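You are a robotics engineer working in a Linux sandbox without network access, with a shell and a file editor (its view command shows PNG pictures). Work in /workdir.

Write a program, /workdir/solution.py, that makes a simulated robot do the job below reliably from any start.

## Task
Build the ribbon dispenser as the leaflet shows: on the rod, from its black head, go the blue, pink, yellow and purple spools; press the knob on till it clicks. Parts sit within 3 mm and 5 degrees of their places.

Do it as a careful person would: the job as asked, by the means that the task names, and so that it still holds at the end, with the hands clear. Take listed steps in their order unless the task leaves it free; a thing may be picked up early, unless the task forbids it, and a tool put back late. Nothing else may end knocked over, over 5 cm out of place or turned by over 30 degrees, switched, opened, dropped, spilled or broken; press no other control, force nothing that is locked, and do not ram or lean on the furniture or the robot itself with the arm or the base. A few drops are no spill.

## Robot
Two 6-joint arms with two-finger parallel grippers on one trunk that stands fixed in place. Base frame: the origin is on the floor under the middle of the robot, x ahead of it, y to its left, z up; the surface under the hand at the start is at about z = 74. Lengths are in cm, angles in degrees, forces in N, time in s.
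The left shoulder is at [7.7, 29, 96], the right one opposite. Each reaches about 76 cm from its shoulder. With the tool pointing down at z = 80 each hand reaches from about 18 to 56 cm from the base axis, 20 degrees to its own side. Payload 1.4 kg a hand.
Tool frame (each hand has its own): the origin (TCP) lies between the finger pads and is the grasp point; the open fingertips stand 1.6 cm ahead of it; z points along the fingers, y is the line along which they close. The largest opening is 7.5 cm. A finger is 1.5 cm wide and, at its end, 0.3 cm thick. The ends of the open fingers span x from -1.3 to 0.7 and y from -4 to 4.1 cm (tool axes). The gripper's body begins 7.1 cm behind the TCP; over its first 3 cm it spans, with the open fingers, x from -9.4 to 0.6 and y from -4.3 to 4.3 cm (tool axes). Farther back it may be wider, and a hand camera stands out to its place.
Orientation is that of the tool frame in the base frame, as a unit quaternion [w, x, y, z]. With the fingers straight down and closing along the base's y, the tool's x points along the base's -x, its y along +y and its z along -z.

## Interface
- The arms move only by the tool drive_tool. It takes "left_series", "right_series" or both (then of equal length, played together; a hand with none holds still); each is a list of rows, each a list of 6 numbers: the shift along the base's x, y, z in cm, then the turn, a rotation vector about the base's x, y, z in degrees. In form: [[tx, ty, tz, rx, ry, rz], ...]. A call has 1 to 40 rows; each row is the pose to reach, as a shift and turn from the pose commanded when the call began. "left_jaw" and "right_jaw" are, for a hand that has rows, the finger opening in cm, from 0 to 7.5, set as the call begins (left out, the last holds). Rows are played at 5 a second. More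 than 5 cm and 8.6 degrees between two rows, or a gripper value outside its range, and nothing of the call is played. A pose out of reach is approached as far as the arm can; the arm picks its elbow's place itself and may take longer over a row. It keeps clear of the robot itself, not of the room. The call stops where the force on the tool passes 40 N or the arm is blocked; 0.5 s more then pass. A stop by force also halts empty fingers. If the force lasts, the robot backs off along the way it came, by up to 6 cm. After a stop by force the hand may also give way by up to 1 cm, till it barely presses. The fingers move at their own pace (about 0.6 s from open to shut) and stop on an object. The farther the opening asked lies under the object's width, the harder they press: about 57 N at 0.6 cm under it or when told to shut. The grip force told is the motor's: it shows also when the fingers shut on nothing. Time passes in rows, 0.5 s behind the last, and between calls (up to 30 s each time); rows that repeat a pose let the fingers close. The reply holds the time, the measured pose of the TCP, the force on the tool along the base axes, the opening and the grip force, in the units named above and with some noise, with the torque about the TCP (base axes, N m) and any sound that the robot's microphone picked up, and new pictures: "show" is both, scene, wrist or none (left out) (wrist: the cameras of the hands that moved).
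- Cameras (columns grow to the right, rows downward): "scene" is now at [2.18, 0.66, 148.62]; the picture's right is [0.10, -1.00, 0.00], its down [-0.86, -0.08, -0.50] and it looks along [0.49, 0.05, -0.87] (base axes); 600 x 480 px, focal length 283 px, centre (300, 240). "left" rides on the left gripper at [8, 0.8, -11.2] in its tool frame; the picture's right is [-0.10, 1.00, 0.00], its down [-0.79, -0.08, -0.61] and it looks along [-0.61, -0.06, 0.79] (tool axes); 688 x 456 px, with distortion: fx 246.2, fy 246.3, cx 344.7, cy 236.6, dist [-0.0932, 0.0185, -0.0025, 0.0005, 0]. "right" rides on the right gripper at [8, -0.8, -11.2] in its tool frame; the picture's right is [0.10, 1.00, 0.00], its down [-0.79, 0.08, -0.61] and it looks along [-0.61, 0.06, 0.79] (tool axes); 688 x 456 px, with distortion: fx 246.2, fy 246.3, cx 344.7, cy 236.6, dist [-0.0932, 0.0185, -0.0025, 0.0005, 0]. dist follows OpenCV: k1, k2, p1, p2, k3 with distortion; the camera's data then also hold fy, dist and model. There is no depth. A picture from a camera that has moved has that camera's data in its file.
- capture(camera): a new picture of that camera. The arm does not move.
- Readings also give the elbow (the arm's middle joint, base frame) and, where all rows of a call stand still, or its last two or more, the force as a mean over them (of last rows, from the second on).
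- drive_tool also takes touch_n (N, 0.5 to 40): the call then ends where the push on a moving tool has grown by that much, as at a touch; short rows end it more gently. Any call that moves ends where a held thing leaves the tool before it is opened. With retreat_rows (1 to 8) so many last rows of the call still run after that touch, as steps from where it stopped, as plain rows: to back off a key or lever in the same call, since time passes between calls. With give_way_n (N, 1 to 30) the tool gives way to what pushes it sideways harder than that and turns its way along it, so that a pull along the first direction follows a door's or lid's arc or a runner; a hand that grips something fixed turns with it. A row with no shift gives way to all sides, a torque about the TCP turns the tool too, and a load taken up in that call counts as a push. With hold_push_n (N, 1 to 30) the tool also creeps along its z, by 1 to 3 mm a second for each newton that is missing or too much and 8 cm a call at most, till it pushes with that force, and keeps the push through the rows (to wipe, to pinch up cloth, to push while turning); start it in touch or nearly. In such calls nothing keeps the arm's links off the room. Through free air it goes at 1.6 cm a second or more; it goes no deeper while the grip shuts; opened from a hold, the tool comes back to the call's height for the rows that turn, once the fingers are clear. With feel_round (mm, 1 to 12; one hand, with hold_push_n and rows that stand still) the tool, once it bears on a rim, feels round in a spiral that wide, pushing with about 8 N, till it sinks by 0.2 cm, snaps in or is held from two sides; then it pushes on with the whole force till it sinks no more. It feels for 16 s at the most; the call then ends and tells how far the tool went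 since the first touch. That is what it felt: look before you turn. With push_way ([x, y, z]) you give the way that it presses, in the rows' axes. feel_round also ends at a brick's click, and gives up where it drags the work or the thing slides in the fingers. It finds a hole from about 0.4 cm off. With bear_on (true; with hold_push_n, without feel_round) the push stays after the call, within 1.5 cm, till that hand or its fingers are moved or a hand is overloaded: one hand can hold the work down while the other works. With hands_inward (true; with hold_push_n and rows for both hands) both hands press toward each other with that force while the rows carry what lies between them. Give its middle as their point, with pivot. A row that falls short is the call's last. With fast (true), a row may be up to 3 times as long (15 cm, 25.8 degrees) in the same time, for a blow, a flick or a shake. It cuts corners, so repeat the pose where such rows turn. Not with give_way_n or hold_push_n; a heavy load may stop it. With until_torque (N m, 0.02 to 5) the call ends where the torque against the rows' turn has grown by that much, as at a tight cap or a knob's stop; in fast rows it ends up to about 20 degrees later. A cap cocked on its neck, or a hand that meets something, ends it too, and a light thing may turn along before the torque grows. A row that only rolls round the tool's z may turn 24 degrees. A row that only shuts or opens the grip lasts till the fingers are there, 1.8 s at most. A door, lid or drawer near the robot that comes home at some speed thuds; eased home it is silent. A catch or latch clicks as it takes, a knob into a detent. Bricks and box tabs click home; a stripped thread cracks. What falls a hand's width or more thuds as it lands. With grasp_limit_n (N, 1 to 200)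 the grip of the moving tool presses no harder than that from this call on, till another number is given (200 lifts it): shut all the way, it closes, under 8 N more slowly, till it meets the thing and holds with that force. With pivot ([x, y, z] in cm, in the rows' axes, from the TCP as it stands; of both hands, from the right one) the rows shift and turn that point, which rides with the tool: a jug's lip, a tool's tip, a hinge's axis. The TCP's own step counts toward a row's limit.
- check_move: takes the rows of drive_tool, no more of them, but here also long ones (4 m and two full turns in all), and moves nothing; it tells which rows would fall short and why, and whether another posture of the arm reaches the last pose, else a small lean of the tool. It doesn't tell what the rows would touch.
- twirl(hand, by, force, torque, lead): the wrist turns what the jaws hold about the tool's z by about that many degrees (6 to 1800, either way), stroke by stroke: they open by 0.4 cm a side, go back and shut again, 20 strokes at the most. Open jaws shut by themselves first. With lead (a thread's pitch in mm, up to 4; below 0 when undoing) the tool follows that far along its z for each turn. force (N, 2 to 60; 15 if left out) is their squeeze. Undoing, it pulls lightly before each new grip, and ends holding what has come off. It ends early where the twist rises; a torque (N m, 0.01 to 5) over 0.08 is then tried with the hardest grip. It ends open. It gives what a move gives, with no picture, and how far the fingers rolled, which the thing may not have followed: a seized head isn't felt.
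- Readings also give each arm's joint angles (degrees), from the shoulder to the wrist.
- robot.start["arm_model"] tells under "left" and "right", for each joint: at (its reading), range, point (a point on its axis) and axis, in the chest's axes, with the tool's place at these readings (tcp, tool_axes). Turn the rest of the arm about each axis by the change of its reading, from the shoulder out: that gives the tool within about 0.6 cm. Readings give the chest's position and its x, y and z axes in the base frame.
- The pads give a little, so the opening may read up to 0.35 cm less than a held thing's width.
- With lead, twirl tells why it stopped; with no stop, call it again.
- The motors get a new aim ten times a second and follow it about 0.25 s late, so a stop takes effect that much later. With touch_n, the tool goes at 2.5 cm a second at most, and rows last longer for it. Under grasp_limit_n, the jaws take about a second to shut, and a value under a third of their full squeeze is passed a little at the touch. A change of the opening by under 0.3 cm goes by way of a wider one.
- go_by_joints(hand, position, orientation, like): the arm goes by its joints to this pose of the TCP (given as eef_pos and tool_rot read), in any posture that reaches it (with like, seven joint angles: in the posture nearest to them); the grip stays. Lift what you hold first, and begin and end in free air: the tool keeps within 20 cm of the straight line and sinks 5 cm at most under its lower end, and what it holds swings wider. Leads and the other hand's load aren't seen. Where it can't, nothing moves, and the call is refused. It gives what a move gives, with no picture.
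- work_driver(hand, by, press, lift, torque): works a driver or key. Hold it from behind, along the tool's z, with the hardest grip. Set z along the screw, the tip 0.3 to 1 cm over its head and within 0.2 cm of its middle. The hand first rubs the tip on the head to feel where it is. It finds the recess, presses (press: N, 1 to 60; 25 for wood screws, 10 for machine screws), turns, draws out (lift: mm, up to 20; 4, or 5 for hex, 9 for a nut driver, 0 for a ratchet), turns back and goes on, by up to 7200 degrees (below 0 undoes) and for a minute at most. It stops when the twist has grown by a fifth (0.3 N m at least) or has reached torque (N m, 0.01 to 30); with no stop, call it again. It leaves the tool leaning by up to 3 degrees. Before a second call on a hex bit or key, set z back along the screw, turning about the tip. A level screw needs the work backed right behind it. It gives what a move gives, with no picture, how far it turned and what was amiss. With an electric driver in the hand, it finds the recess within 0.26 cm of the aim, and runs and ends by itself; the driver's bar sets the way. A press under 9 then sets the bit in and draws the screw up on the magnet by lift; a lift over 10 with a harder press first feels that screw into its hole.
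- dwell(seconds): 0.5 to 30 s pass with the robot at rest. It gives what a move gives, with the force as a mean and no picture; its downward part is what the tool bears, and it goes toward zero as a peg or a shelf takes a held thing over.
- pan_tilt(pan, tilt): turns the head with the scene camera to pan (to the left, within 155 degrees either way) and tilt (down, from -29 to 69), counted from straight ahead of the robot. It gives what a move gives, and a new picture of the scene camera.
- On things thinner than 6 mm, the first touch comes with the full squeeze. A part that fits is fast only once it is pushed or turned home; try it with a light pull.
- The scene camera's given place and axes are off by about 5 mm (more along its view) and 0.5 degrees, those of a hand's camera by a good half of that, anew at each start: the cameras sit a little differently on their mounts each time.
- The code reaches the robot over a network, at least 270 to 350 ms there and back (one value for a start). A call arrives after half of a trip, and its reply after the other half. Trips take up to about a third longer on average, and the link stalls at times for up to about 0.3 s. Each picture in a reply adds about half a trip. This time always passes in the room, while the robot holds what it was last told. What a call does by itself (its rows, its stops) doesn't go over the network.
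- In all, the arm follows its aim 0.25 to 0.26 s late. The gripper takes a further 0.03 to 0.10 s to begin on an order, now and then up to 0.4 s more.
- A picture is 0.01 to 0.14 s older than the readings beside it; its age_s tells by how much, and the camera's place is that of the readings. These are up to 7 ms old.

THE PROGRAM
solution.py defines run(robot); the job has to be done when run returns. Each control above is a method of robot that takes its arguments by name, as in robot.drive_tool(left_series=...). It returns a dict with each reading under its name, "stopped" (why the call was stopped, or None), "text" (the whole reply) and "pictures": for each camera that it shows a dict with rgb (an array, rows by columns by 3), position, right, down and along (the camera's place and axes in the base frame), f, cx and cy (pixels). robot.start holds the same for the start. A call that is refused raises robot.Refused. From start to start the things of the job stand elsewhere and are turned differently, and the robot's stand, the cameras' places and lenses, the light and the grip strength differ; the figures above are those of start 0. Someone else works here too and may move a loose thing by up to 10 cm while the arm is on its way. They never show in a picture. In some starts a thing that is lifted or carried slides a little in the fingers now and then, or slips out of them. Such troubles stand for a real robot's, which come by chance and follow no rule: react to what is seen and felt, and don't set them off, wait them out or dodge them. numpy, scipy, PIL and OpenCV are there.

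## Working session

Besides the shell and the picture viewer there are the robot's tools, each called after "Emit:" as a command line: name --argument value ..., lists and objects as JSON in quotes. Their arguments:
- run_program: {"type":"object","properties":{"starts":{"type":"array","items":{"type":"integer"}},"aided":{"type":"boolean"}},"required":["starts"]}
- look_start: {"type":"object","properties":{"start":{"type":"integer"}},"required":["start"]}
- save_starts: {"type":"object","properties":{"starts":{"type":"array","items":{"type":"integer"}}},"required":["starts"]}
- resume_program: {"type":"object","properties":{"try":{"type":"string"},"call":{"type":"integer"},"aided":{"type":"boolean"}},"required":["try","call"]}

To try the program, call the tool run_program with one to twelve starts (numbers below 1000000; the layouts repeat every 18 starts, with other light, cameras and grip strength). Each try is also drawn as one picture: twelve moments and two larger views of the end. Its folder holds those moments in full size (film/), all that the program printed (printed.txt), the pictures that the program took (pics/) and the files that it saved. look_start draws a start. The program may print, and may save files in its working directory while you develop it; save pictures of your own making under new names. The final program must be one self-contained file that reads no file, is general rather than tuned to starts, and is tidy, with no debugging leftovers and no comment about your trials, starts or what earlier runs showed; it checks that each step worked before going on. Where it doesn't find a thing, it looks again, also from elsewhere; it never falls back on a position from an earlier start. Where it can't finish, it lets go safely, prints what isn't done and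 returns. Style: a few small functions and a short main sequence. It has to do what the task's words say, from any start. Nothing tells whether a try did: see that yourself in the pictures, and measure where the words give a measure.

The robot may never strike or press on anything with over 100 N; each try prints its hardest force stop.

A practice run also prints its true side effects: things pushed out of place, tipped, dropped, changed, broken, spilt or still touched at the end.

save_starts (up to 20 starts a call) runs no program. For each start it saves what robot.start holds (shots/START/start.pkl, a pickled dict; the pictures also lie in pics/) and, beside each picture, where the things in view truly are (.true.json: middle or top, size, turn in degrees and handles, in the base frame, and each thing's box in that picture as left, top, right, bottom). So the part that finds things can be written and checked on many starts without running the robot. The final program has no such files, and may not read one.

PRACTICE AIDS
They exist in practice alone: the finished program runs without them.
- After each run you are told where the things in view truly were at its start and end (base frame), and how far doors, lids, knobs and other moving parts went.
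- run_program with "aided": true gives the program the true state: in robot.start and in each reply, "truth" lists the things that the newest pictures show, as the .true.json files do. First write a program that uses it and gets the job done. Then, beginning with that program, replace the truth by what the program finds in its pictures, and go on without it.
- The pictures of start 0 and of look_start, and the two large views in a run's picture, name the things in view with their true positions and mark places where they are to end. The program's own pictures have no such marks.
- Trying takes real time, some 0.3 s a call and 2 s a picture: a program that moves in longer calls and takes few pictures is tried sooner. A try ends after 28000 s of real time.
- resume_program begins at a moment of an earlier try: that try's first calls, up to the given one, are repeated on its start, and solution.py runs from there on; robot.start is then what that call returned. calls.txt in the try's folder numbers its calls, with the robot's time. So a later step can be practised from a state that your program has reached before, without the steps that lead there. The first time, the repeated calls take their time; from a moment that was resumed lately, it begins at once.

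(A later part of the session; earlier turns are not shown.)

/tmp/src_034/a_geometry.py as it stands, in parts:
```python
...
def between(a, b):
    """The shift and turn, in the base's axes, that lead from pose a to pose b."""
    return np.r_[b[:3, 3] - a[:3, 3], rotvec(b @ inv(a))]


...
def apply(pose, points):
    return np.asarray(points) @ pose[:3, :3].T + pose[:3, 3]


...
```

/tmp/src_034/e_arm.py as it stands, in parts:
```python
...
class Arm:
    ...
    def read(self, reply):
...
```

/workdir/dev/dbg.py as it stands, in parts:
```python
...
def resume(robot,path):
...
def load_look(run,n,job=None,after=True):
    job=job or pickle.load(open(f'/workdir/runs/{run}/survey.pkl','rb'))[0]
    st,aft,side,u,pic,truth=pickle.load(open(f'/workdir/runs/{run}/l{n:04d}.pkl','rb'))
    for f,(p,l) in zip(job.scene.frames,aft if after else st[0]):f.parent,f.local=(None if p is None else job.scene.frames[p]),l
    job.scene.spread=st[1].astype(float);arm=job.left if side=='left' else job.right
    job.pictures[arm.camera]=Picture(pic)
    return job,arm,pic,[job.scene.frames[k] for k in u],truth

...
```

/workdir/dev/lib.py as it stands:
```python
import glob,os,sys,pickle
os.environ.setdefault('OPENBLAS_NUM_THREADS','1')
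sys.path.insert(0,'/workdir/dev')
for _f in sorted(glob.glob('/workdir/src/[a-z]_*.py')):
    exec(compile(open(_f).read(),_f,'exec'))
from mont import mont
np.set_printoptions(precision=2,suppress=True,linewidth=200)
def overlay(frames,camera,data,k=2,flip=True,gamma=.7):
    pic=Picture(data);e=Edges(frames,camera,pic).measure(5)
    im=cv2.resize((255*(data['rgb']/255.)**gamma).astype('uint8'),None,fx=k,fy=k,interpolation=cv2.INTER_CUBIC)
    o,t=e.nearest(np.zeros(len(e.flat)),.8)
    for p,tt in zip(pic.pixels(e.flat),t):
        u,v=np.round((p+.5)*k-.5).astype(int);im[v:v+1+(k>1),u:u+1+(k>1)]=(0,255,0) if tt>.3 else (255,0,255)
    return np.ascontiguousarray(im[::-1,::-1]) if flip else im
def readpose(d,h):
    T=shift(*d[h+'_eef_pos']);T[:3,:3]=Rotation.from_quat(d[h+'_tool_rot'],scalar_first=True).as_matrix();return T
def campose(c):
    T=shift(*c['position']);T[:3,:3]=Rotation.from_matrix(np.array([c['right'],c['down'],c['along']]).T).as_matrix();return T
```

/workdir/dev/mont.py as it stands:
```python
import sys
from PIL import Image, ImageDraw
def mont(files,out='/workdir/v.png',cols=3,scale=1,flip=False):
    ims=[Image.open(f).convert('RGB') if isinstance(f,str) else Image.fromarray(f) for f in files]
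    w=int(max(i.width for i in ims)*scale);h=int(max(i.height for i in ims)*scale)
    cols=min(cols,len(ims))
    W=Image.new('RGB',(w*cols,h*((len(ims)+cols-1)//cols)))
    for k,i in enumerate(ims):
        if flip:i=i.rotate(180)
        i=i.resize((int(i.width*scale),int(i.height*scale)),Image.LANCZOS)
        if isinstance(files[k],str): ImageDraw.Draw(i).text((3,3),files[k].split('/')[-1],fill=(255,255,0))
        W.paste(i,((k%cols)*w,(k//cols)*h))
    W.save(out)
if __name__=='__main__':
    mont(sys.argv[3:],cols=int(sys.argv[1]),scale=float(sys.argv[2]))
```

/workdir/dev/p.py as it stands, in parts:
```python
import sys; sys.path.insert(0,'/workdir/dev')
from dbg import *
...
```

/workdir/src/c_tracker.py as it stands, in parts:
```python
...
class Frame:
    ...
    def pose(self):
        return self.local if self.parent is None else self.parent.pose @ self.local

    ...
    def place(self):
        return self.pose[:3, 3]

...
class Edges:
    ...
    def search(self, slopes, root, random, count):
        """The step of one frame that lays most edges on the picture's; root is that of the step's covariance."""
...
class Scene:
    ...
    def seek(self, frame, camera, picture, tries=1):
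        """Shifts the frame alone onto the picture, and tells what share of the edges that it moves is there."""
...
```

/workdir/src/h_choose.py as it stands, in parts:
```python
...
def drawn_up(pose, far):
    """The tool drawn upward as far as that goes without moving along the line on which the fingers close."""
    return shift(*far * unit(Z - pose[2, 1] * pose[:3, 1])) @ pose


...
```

View /workdir/v.png

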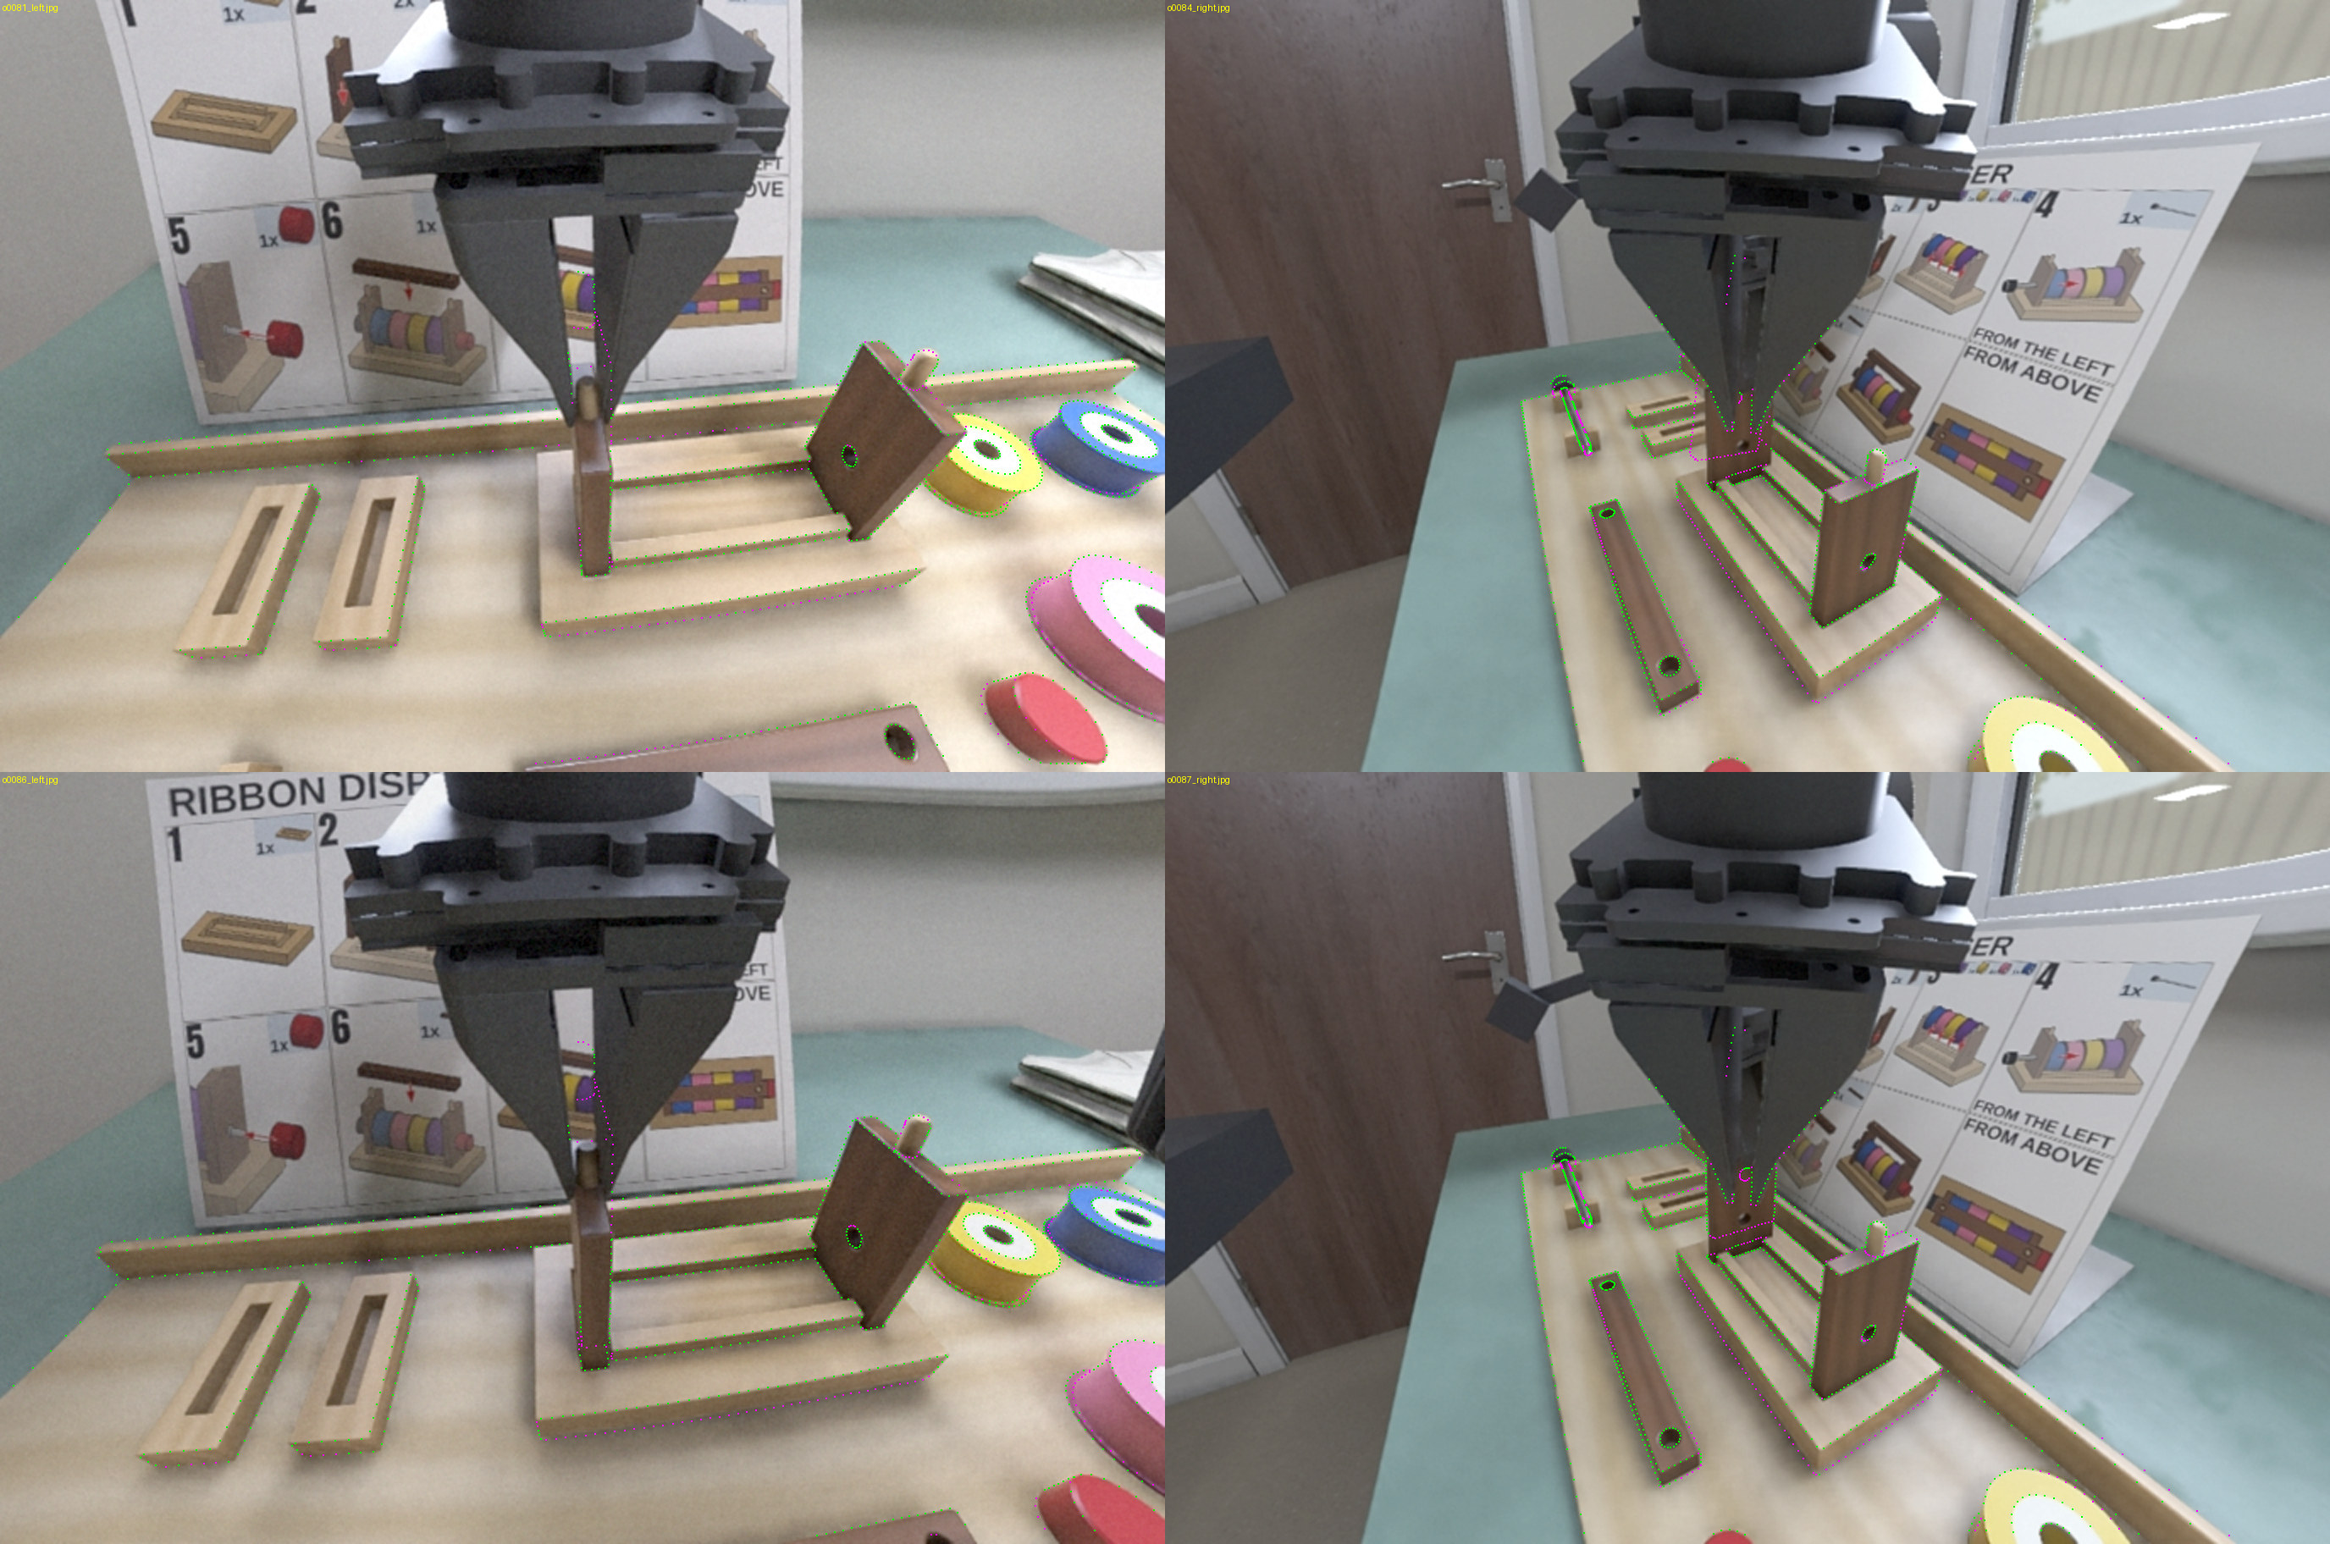

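```bash
cd /workdir; for f in runs/*/log.txt runs/*/printed.txt; do n=$(grep -c "slipped" $f); d=$(grep -c "^DROP" $f); [ $n -gt $d ] && echo $f $n $d; done; grep -h -B3 -A1 "slipped" runs/03[0-4]*/log.txt | cut -c1-330 | head -50
```

```text
runs/034_start2/log.txt 4 0
runs/034_start3/log.txt 1 0
  [18] l grip 2 t107 lag [-0.05 -0.02 -0.02 -0.17 -0.18  0.01] w4.90 [1. 0. 1.]
  [19] drive_tool ['stopped in row 12 (left hand): the held thing left the tool; the commanded pose is now the measured one']
  [19] l drive 40 t111 lag [-0.   28.5   9.44 -0.74  0.82  0.72] w0.00 [2. 0. 0.]
set_upright: the upright slipped out of the fingers
recover  
--
  [127] r grip 2 t441 lag [ 0.01 -0.03  0.03 -0.03 -0.13  0.07] w5.05 [ 0. -0.  0.]
  [128] drive_tool ['stopped in row 16 (right hand): the held thing left the tool; the commanded pose is now the measured one']
  [128] r drive 36 t446 lag [  0.49  -1.45   1.86 -49.5  -27.6   41.99] w0.00 [ 3. -0. -0.]
set_spool: the blue spool slipped out of the fingers
recover  
--
  [197] r grip 2 t694 lag [-0.05 -0.04 -0.04 -0.07  0.12 -0.06] w5.08 [-0. -0. -0.]
  [198] drive_tool ['stopped in row 20 (right hand): the held thing left the tool; the commanded pose is now the measured one']
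  [198] r drive 37 t699 lag [ -0.29  -0.34  -0.8  -25.49 -28.42  36.58] w0.00 [ 2.  0. -1.]
set_spool: the yellow spool slipped out of the fingers
recover  
--
  [240] r grip 2 t846 lag [-0.04  0.02  0.   -0.02 -0.05 -0.04] w5.05 [ 0. -0. -0.]
  [241] drive_tool ['stopped in row 31 (right hand): the held thing left the tool; the commanded pose is now the measured one']
  [241] r drive 37 t853 lag [-0.17 -0.04  1.33 -1.28 -3.5   3.71] w0.00 [ 2. -0. -0.]
set_spool: the purple spool slipped out of the fingers
recover  
--
  [17] l grip 2 t100 lag [-0.06 -0.   -0.04  0.    0.09  0.02] w0.90 [ 0. -0.  0.]
  [18] drive_tool ['heard: thud', 'stopped in row 18 (left hand): the held thing left the tool; the commanded pose is now the measured one']
  [18] l drive 36 t105 lag [ 3.   19.1   8.76 -0.61  1.93 -0.24] w0.00 [ 3. -0.  0.]
set_upright: the upright slipped out of the fingers
recover  
```

```bash
cd /workdir; cat > dev/t3.py <<'E'
import sys;sys.path.insert(0,'/workdir/dev')
from dbg import *
import dbg,glob,re
def test(run,n):
    job=resume(None,f'runs/{run}/step0.pkl')
    job,arm,pic,u,_=load_look(run,n,job)
    part=u[0];pose=part.pose;out=[]
    for f in arm.fingers:f.pinched=True
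    for slid in np.arange(0,5.1,.5):
        job.scene.put(part,arm.tool,drawn_up(arm.tool.pose,-slid)@inv(arm.tool.pose)@pose,((0.25,0.03,0.25),(0.4,4,0.4)),arm.tool.pose)
        m=job.scene.seek(part,arm.camera,job.pictures[arm.camera])
        out.append('%.2f(%.1f)'%(m,pose[2,3]-part.place[2]))
    print(run,n,part.name,*out)
for a in sys.argv[1:]:
    if ':' in a:r,n=a.split(':');test(r,int(n));continue
    L=open(f'runs/{a}/log.txt').read().splitlines()
    for i,l in enumerate(L):
        if 'grip 2' in l and re.search(r'w0\.[89]',l):
            for m in L[i+1:i+5]:
                if ' look ' in m and 'upri' in m:test(a,int(re.search(r'\[(\d+)\]',m)[1]));break
E
python dev/t3.py 037_start29 037_start35 034_start1 034_start0 034_start2 2>&1 | sed 's/0\././g' | tail -20
```

```text
037_start29 38 upright .70(.0) .70(.1) .49(1.4) .49(1.5) .47(1.8) .41(2.4) .36(3.0) .38(3.1) .26(4.1) .28(4.3) .25(5.0)
037_start29 81 upright .50(.0) .51(.1) .43(1.2) .44(1.7) .44(1.8) .38(2.3) .38(3.1) .39(3.5) .32(4.0) .36(4.2) .23(4.9)
037_start35 90 upright .52(.1) .54(.2) .51(1.0) .46(1.5) .48(1.8) .45(2.3) .43(2.9) .35(3.5) .34(4.0) .38(4.4) .37(4.7)
034_start1 20 upright .71(.1) .74(.2) .47(1.3) .50(1.4) .43(2.0) .41(2.5) .38(2.9) .36(3.3) .35(3.6) .25(4.4) .22(5.0)
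034_start1 36 upright .58(-.0) .59(.2) .57(1.1) .55(1.2) .45(1.9) .39(2.6) .40(2.8) .40(3.1) .36(4.0) .36(4.4) .33(4.9)
034_start1 70 upright .59(-.0) .57(.0) .38(1.3) .36(1.4) .36(2.2) .36(2.3) .30(2.9) .32(3.5) .33(3.5) .30(4.3) .28(5.0)
Traceback (most recent call last):
  File "/workdir/dev/t3.py", line 16, in <module>
    L=open(f'runs/{a}/log.txt').read().splitlines()
      ~~~~^^^^^^^^^^^^^^^^^^^^^
FileNotFoundError: [Errno 2] No such file or directory: 'runs/034_start0/log.txt'
```

```bash
cd /workdir; dev/q 037_start27 64 160 | grep -v "ends upr"; dev/lg 037_start27 100 109
```

```text
set_upright: the upright slipped out of the fingers
set_upright upright
find upright
spot camera upright
 True .22 [4.6 3.83 3.52 90.05 .01 -.03]
 [31] look r [.11 -.2 -.23 -.42 .31 .25] boar 288/.79 base 259/.78
spot_fallen upright 
 .51 [4.41 3.72 3.91 31.08 111.45 -104.07] [.51, .51, .43, .43]
 FOLLOW upright 172 .26 .48 [-.89 .53 1.62 1.03 9.55 1.61]
 [35] look l [-.16 -.06 -.08 .57 .03 .02] boar 205/.79 base 202/.80
spot_fallen upright 
 .40 [4.32 3.53 3.98 87.82 -22.62 22.03] [.4, .37, .37, .37]
 [38] look r [-.01 -.05 .04 -.08 -.08 -.01] boar 162/.77 base 118/.81
spot_fallen upright 
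 .48 [4.49 3.73 3.43 89.53 -14.12 14.24] [.48, .47, .43, .43]
pick upright 
 [40] look r [-.09 .11 -.03 -.25 -.23 .05] boar 117/.69 base 114/.67 upri 108/.70
 [42] look r [-.03 .09 .01 .18 -.01 .2] boar 64/.62 base 102/.65 upri 75/.79
set_upright: the fingers missed the upright
set_upright upright
find upright
spot camera upright
 True .22 [4.66 3.85 3.52 90.04 .16 .02]
 [55] look r [0 -.04 -.02 .04 .19 -.01] boar 293/.79 base 260/.77
spot_fallen upright 
 .48 [4.36 3.66 4.01 90.05 -24.85 26.49] [.48, .43, .43, .42]
 [59] look l [.02 0 -.02 -.04 -.02 .13] boar 205/.78 base 226/.78
spot_fallen upright 
 .42 [4.47 3.73 3.4 89.29 -13.12 14.2] [.42, .4, .36, .35]
 [62] look r [.06 -.14 .07 .01 .02 -.25] boar 164/.77 base 136/.83
spot_fallen upright 
 .49 [4.51 3.72 3.39 89.59 -12.66 13.7] [.49, .49, .48, .48]
pick upright 
 [64] look r [-.1 .1 -.15 -.27 -.06 .14] boar 111/.69 base 118/.65 upri 108/.65
 [66] look r [-.03 .14 .13 .29 .05 .34] boar 61/.54 base 112/.67 upri 75/.78
set_upright: the fingers missed the upright
set_upright upright
find upright
 .48 [4.49 3.73 3.43 89.53 -14.12 14.24] [.48, .47, .43, .43]
pick upright 
 [39] r drive 14 t198 lag [.01 .03 -.01 -.06 .28 -.11] w6.59 [0 0 0]
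 [40] look r [-.09 .11 -.03 -.25 -.23 .05] boar 117/.69 base 114/.67 upri 108/.70
 [41] r drive 17 t203 lag [-.23 .31 .29 .98 .77 .57] w6.59 [-2 -1 1]
 [42] look r [-.03 .09 .01 .18 -.01 .2] boar 64/.62 base 102/.65 upri 75/.79
 [43] r drive 10 t207 lag [-.21 .4 .27 1.19 .28 .61] w6.59 [-1 0 4]
 [44] r grip 2 t213 lag [-.39 .36 .14 1.08 1.04 .67] w5.80 [-2 0 4]
 [45] r grip 2 t215 lag [-.16 .4 .25 1.22 .09 .62] w6.62 [-1 0 5]
set_upright: the fingers missed the upright
```

```bash
cd /workdir; R=runs/037_start27; python dev/mont.py 2 0.6 $R/o0038_right.jpg $R/o0040_right.jpg $R/o0042_right.jpg $R/o0035_left.jpg
```

```text
(no output)
```

View /workdir/v.png

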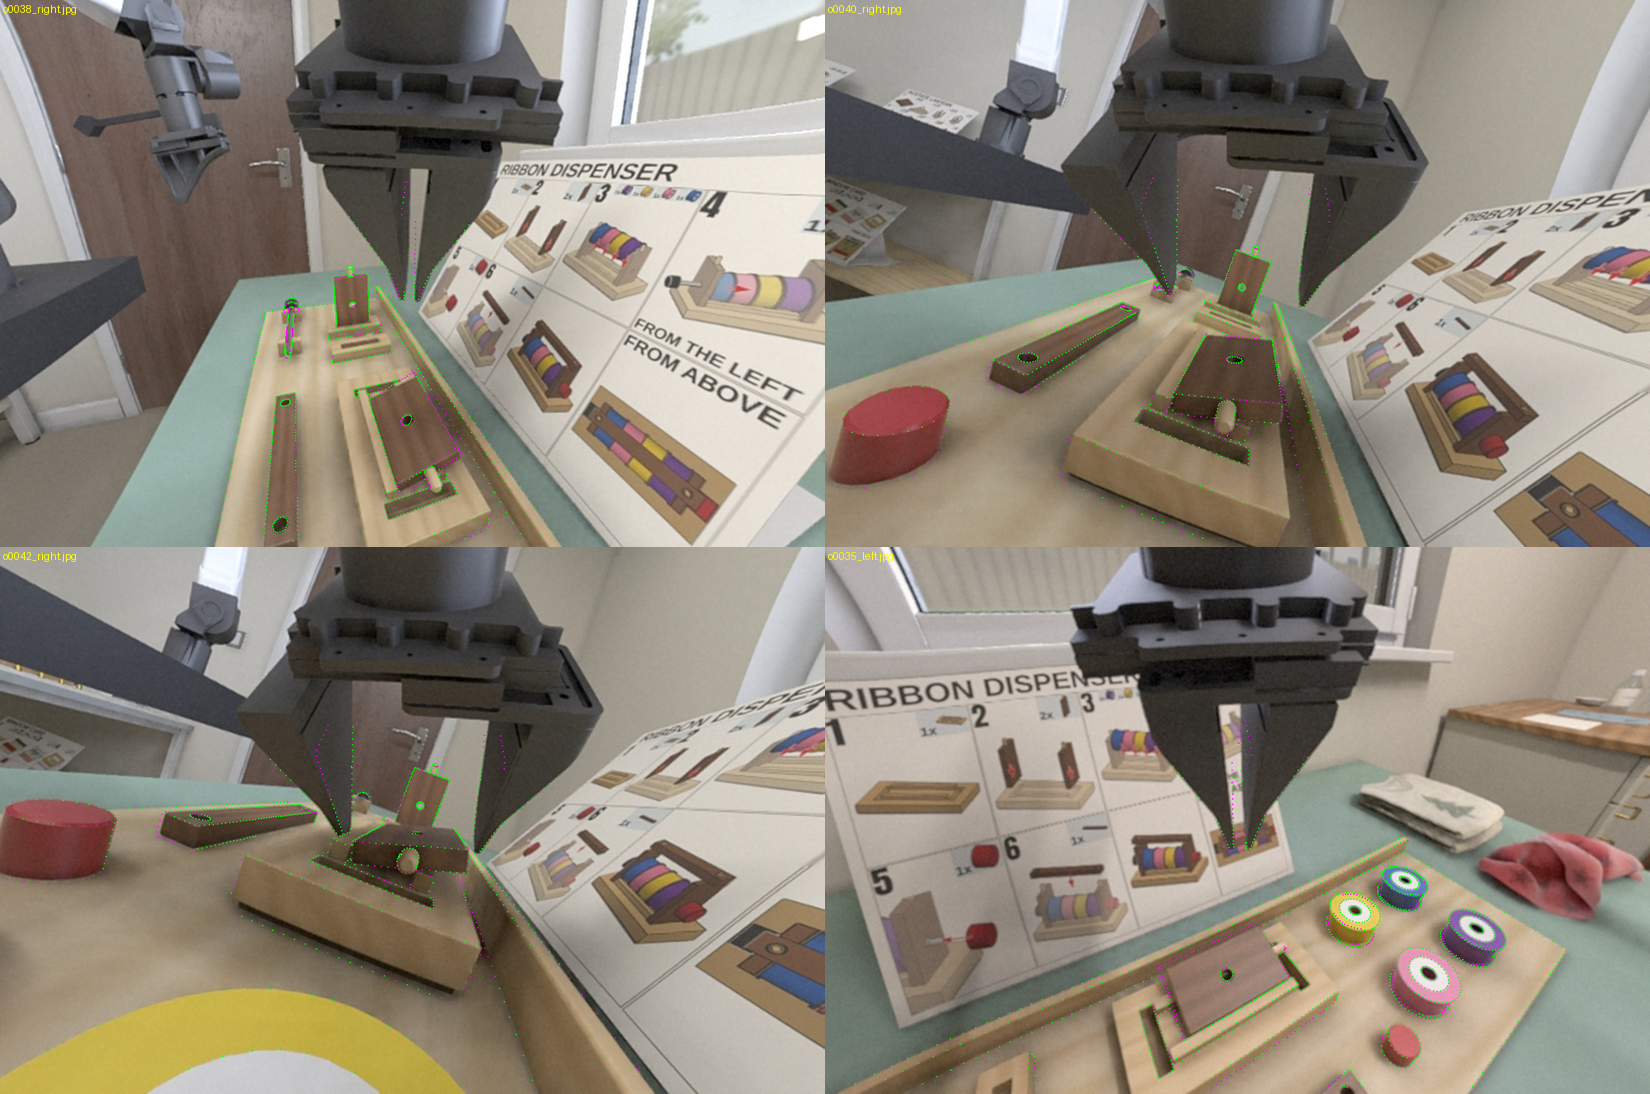

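```bash
cd /workdir; dev/q 037_start32 65 225 | grep -vE "ends upr|^spot" | cut -c1-120 | awk 'NR<75'; dev/lg 037_start32 104 110 | cut -c1-300
```

```text
set_upright: the upright slipped out of the fingers
set_upright upright
find upright
 True .12 [3.64 16.38 .2 -.06 .01 .55]
 [29] look l [-.14 -.12 .1 -.01 .22 .13] boar 275/.72 base 206/.82
 .52 [3.7 15.51 1.3 1.49 2.29 -1.49] [.52, .28, .28, .27]
 [32] look l [.04 .13 -.04 -.07 .14 .1] boar 215/.75 base 133/.83
 .54 [3.86 15.38 1.42 .22 .7 -1.21] [.54, .21, .12, .12]
pick upright 
 [34] look l [-.05 -.03 -.04 .12 -.28 -.1] boar 184/.75 base 332/.90 upri 91/.53
 [36] look l [-.04 -.02 -.05 .02 .1 -.18] boar 231/.75 base 318/.90 upri 72/.60
 [40] look l [.18 .02 -.2 .32 -.02 .04] boar 226/.77 base 269/.90 upri 56/.44
 [42] look r [-.21 -.13 .09 -.33 .15 .05] boar 190/.66 base 224/.63 base 224/.63 upri 102/.30
set_upright: the left arm was stopped
set_upright upright
pick upright 
 [52] look l [-.04 -.1 .21 -.02 -.24 -.16] boar 235/.78 base 283/.89 upri 62/.48
 [54] look r [.02 -.03 .01 -.07 -.07 -.01] boar 180/.70 base 209/.62 base 209/.62 upri 103/.31
 [59] look l [.05 -.09 -.23 -.04 .18 .14] boar 223/.76 base 284/.85 upri 60/.58
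 [60] look r [0 .01 -.01 -.07 .08 .15] boar 184/.67 base 188/.70 left 0/.00 upri 103/.42
 miss uprigh [.35 .51 1.01 .26 -.8 -2.47]
 [62] look l [0 .47 -.01 .29 .38 -.73] boar 217/.75 base 271/.35 upri 60/.57
 [63] look r [.01 .01 -.01 0 -.02 .03] boar 182/.68 base 203/.47 left 0/.00 upri 105/.33
 miss uprigh [.23 -.08 .3 .73 -.43 -.31]
 [65] look l [-.01 .15 0 -.11 .11 .19] boar 217/.76 base 275/.66 upri 59/.58
 [66] look r [0 0 0 -.01 0 .03] boar 183/.67 base 202/.61 left 0/.00 upri 105/.34
 miss uprigh [.03 -.07 .17 .13 -.32 -1.48]
 [68] look l [0 .12 -.04 .06 .01 .04] boar 213/.77 base 277/.81 upri 56/.57
 [69] look r [.01 .01 -.01 -.01 0 .02] boar 184/.68 base 201/.64 left 0/.00 upri 107/.34
 miss uprigh [-.02 -.06 .2 -.21 -.17 -1.59]
 [71] look l [-.05 .06 -.02 .11 .08 .01] boar 197/.80 base 291/.83 upri 56/.58
 [72] look r [0 .02 -.01 -.01 0 .02] boar 182/.69 base 180/.66 left 0/.00 upri 107/.33
 miss uprigh [.49 -.41 .21 -.95 -1.18 -1.53]
 [74] look l [-.04 -.04 .01 .04 0 -.06] boar 193/.81 base 287/.84 upri 48/.65
 [75] look r [0 .01 0 -.01 0 .02] boar 181/.69 base 178/.65 left 0/.00 upri 107/.31
 miss uprigh [.49 -.43 .25 -.89 -1.03 -1.64]
 [77] look l [-.04 -.02 .04 -.02 -.04 .1] boar 189/.81 base 286/.85 upri 50/.64
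 [78] look r [0 0 -.01 -.01 0 .01] boar 180/.70 base 174/.65 left 0/.00 upri 108/.34
 miss uprigh [.48 -.43 .26 -.88 -.94 -1.73]
 [80] look l [.02 .06 0 -.03 0 .03] boar 190/.79 base 288/.84 upri 51/.62
 [81] look r [0 -.01 0 -.01 0 .02] boar 179/.70 base 171/.63 left 0/.00 upri 108/.35
 miss uprigh [.47 -.44 .29 -.9 -1.09 -1.75]
 [89] look r [-.04 .04 0 0 -.02 .02] boar 184/.68 base 166/.62 base 166/.62 upri 99/.45
 [91] look l [-.11 .02 -.11 -.1 .14 .01] boar 177/.79 base 265/.65 upri 52/.68
 [92] look r [.01 .01 -.01 0 0 0] boar 180/.70 base 150/.54 left 0/.00 upri 110/.42
 miss uprigh [.54 -.45 .54 -1.32 -1.49 -1.33]
 [94] look l [-.07 0 .01 .07 0 -.08] boar 173/.79 base 262/.47 upri 55/.70
 [95] look r [-.01 -.01 .01 -.01 -.01 .01] boar 179/.70 base 141/.45 left 0/.00 upri 111/.40
 miss uprigh [.65 -.48 .5 -1.25 -1.32 -.85]
 [97] look l [0 .04 -.01 .05 .05 .04] boar 172/.78 base 262/.43 upri 52/.67
 [98] look r [0 .01 0 -.01 -.01 0] boar 179/.69 base 132/.42 left 0/.00 upri 108/.41
 miss uprigh [.62 -.53 .6 -1.02 -1.38 -.87]
 [100] look l [.04 .09 -.02 -.04 -.04 .08] boar 173/.79 base 260/.52 upri 56/.67
 [101] look r [-.01 0 0 -.01 -.01 .01] boar 178/.70 base 125/.47 left 0/.00 upri 111/.40
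 miss uprigh [.56 -.53 .56 -1.28 -1.46 -1.34]
 [109] look r [-.05 .03 .01 -.02 .05 0] boar 182/.70 base 101/.61 base 101/.61 upri 92/.49
 [111] look r [-.02 0 0 -.02 -.01 0] boar 181/.71 base 98/.55 left 0/.00 upri 90/.49
 miss uprigh [-.18 -.22 -.72 -.49 -.17 -1.11]
 [113] look r [-.02 0 0 -.01 0 .01] boar 181/.71 base 98/.55 left 0/.00 upri 90/.51
 miss uprigh [-.2 -.23 -.73 -.48 -.08 -1.26]
 [115] look r [-.01 0 0 -.01 -.01 0] boar 182/.70 base 98/.56 left 0/.00 upri 90/.51
 miss uprigh [-.23 -.27 -.7 -.46 .16 -1.29]
 [117] look r [-.01 0 0 -.01 0 .01] boar 182/.71 base 98/.53 left 0/.00 upri 90/.51
 miss uprigh [-.26 -.28 -.71 -.52 .15 -1.21]
 miss uprigh [-.26 -.28 -.81 -.52 .15 -1.21]
set_upright: the upright is not where it should be
put_back left
 [120] drive_tool ["stopped in row 10 (left hand): the force on the tool changed by as much as was asked; the commanded 
 [120] l put_back 10 t378 lag [1.06 -.09 1.47 .21 -3.17 -.94] w.91 [0 0 0]
set_upright upright
pick upright 
 FOLLOW base 294 .10 .68 [.78 -.18 0 -.01 -.01 9.19]
 [128] look l [-.22 -.27 .27 -.84 -.51 -.2] boar 188/.76 base 294/.68 upri 111/.12
 [42] look r [-.21 -.13 .09 -.33 .15 .05] boar 190/.66 base 224/.63 base 224/.63 upri 102/.30
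 [43] drive_tool ["left hand out of reach, approached as far as the arm can: row 11 (row 11: the arm can't take that pose from this posture; short by .4 cm and 3.0 degrees)"]
 [44] drive_tool ["left hand out of reach, approached as far as the arm can: row 1 (row 1: the arm can't take that pose from this posture; short by 1.0 cm and 5.0 degrees)"]
 [45] drive_tool ["left hand out of reach, approached as far as the arm can: row 1 (row 1: the arm can't take that pose from this posture; short by .5 cm and 4.0 degrees)"]
 [46] drive_tool ["left hand out of reach, approached as far as the arm can: row 1 (row 1: the arm can't take that pose from this posture; short by 1.0 cm and 5.0 degrees)"]
 [46] l drive 20 t192 lag [.34 .14 .71 -.56 -4.66 .33] w.91 [0 0 8]
set_upright: the left arm was stopped
```

```bash
cd /workdir; R=runs/037_start32; python dev/mont.py 2 0.6 $R/o0036_left.jpg $R/o0040_left.jpg $R/o0042_right.jpg $R/o0081_right.jpg; dev/lg 037_start32 92 102 | cut -c1-140
```

```text
 .54 [3.86 15.38 1.42 .22 .7 -1.21] [.54, .21, .12, .12]
pick upright 
 [33] l drive 22 t159 lag [-.09 .06 .09 -.06 .14 -.45] w2.59 [0 0 1]
 [34] look l [-.05 -.03 -.04 .12 -.28 -.1] boar 184/.75 base 332/.90 upri 91/.53
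 [35] l drive 16 t164 lag [-.05 .02 -.12 .08 .21 -.01] w2.59 [-1 0 0]
 [36] look l [-.04 -.02 -.05 .02 .1 -.18] boar 231/.75 base 318/.90 upri 72/.60
 [37] l drive 10 t168 lag [.12 .04 .05 -.04 -.33 -.17] w2.59 [1 0 0]
 [38] l grip 2 t169 lag [.06 .01 .02 -.02 -.2 -.1] w.91 [0 0 0]
 [39] l drive 25 t175 lag [-.2 -.09 .11 .27 .5 -.26] w.91 [0 0 0]
 [40] look l [.18 .02 -.2 .32 -.02 .04] boar 226/.77 base 269/.90 upri 56/.44
watch right 
```

View /workdir/v.png

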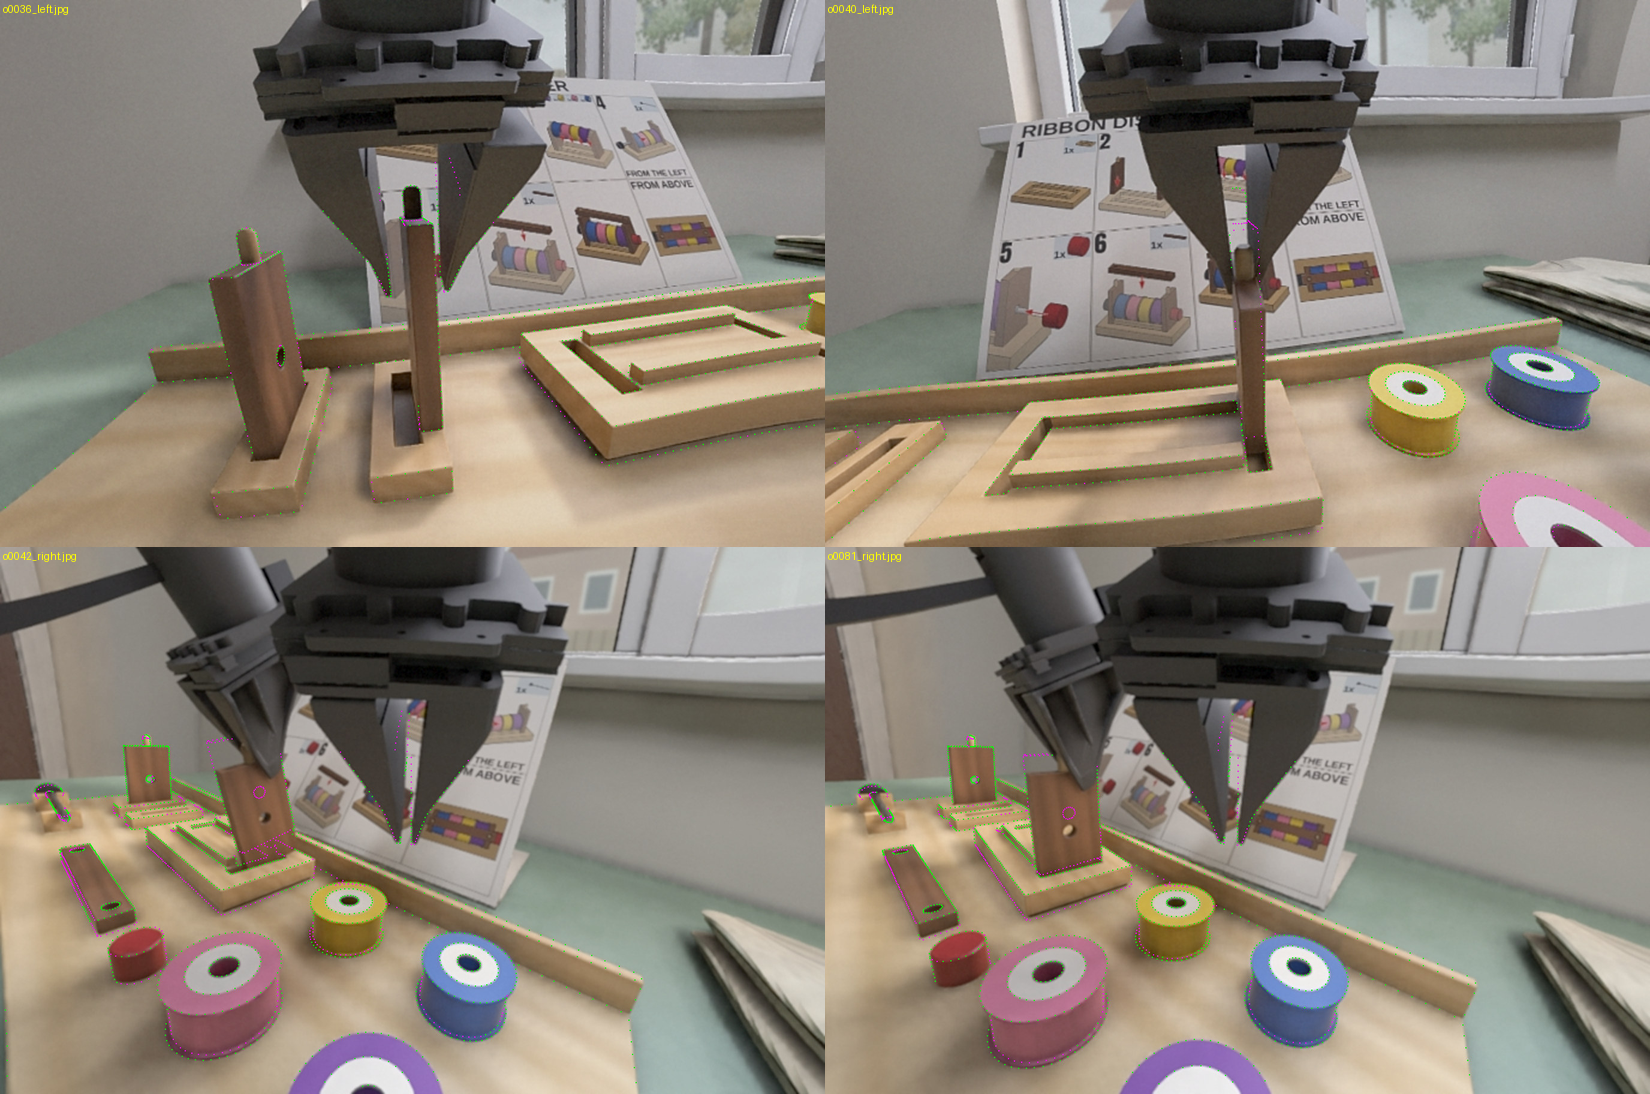

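```bash
cd /workdir; cat > dev/t4.py <<'E'
import sys;sys.path.insert(0,'/workdir/dev')
from dbg import *
import dbg,glob,re,os
job=resume(None,'runs/037_start29/step0.pkl')
for d in sorted(sum([glob.glob(f'runs/{a}*/log.txt') for a in sys.argv[1:]],[])):
    run=d.split('/')[1];L=open(d).read().splitlines();out=[]
    for i,l in enumerate(L):
        if 'grip 2' in l:
            for m in L[i+1:i+6]:
                if 'DROP' in m or 'grip 2' in m:break
                if 'slipped' in m:out.append('SLIP');break
                if ' look ' in m:
                    n=int(re.search(r'\[(\d+)\]',m)[1])
                    try:
                        _,arm,pic,u,truth=load_look(run,n,job,after=False)
                        if not u or u[0].parent is not arm.tool:break
                        p=u[0];before=p.local.copy()
                        load_look(run,n,job)
                    except Exception as e:break
                    mid=(p.skin.min(0)+p.skin.max(0))/2
                    c=apply(arm.tool.pose@before,mid)
                    s='%s%d:%.1f/%.0f'%(p.name[:2],n,norm(apply(p.pose,mid)-c),norm(between(before,p.local)[3:]))
                    T=[np.array(t['centre']) for t in truth or [] if p.name.split()[0] in t['name']]
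                    if T:
                        e=min((t-c for t in T),key=norm)
                        if norm(e)>.45:s+=str(e.round(1))
                    else:s+='?'
                    out.append(s);break
    if out:print(run,*out)
E
python dev/t4.py 02 03 2>&1 | sed 's/0\././g' | cut -c1-330
```

```text
020_start0 kn280:.3/2
022_start0 ye230:.1/0 pi245:.1/0 ye259:.0/1 ye275:.1/1 pi292:.1/3 pi311:.1/3 pi326:.1/2 pi341:.3/0 pi361:.1/2
023_start0 ye229:.1/1 pi245:.1/1 ro257:.3/3
024_start0 ro258:.3/3 kn314:.3/4 pi348:.1/0 ye362:.1/1 ha374:.1/1
026_start1 up22:.1/1
026_start10 up20:.1/1 up51:.1/1 bl80:.1/0 bl90:.1/0 pi108:.4/1 pi118:.1/1 ye139:.3/1 ye149:.1/0 pu166:.1/1 pu176:.0/0 ro200:.2/2 kn250:.1/0 ha289:.1/0
026_start5 up27:.3/3[-.4 -.9 -. ] up98:.1/1[-.2 -.8 -.1] bl119:.2/2[-.3 -.7 -.1] bl128:.1/0[-.3 -.7 -.1] pi145:.5/1[-.3 -.6 -.2] pi155:.1/0[-.4 -.7 -.2] ye171:.3/0[-.2 -.6 -. ] ye182:.1/0[-.3 -.6 -.1] pu199:.1/1[-.3 -.6 -.2] pu209:.1/0[-.4 -.7 -.1] pi233:.0/1[-.3 -.8 -. ] ro252:.1/1[-.3 -.6  . ] kn300:.1/0[-.4 -.4 -. ] ha339:.2/
026_start7 up20:.2/0[-.7 -.2 -.1] up51:.2/3[-.5 -.3 -.1] bl84:.0/0[-.4 -.2 -. ] bl94:.1/1[-.5 -.2 -. ] pi114:.3/1[-.5 -.2 -. ] pi124:.1/0[-.4 -.2 -.2] ye140:.2/1 ye151:.1/0[-.5 -.2  . ] pu172:.2/0 pu183:.1/0[-.4 -.   .3] ye205:.1/0[-.5 -.4 -. ] ye227:.0/1[-.4 -.3 -. ] ye247:.1/0[-.5 -.2  . ] ro263:.4/2[-.5 -.1 -.1] kn311:.0/0[-.
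027_start1 up22:.2/1 up76:.1/0 bl115:.2/1 bl126:.2/0 pi142:.1/0 pi153:.1/0 ye171:.2/0 ye182:.3/1 pu198:.0/1 pu209:.1/0 ro247:.4/2
027_start13 up21:.2/1[-.6 -1.  -. ] up52:.1/1[-.5 -1.  -.1] bl85:.1/2[-.6 -.8 -.2] bl95:.0/0[-.6 -.9 -. ] pi111:.4/0[-.6 -.7 -.1] pi120:.1/0[-.6 -1.  -.1] ye139:.3/0[-.7 -.9 -.1] ye149:.1/0[-.6 -.9 -.1]
027_start2 up36:.1/2 up157:.8/1[-.3  .4 -.9]
027_start3 up19:.1/1[-.3 -.5 -. ] up145:.7/6[ 3.7 -.6 -1.1]
030_start3 up19:.2/2[-.4 -.5 -.1] up67:.0/0[-.3 -.6 -.1]
031_start3 up19:.1/1[-.3 -.5 -.1] up48:.2/4[-.2 -.7 -.4]
034_start1 up20:.1/1[ .1 -.5 -.1] up36:.6/5 up70:.1/0 bl111:.1/0 bl121:.1/0 pi138:.2/1[ .4 -.3 -.1] pi149:.1/0 ye168:.2/1 ye179:.3/0
034_start13 up21:.1/1[-.6 -.8 -.1] up54:.1/1[-.5 -.8 -.1] bl88:.2/1[-.7 -.8 -.1] bl98:.1/0[-.6 -.8 -. ] pi113:.4/0[-.6 -.7 -.1] pi123:.1/0[-.5 -.8 -.1] ye141:.3/0[-.6 -.8 -.2] ye151:.1/0[-.6 -.8  . ] pu175:.1/0[-.6 -.8 -. ] pu186:.1/0[-.5 -.8 -. ] ro220:.2/2[-.4 -.8 -. ] kn268:.0/0[-.7 -.9 -.1] ha304:.1/0[-.5 -.8  . ]
034_start2 SLIP up36:.2/1[-.4  .2 -.1] up92:.0/0 SLIP bl143:.1/1 bl154:.1/1 pi171:.3/1 pi182:.1/0 SLIP ye215:.4/0 ye226:.0/0 SLIP pu256:.1/1 pu267:.0/0 ro301:.5/3 kn358:.3/1
034_start3 SLIP
036_start24 up45:.1/1[-.2 -.5  .1] up58:.1/1[-.2 -.5  . ] up70:.1/1[-.1 -.5  .1]
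036_start27 up40:1.0/8[.3 .7 .1] up55:.5/3[-.6 -.4 -.8] up216:.4/2[-.2 -.5 -2.1]
036_start29 up50:.2/1[ .3 -.4  .1] up61:.6/2[-.4 -.3 -.3] up111:.1/1[ .2 -1.7 -.2] up126:.2/5[ .1 -.3 -1.5] up264:.3/5[ .  -.3 -1.6]
036_start30 up43:.2/1[-.6 -.6 -.1] up58:.0/1[-.6 -.5 -.2]
037_start29 up38:.0/1
037_start32 up40:.2/2[-.  -.2 -2.2]
037_start35 up47:.7/1 up57:.2/2
```

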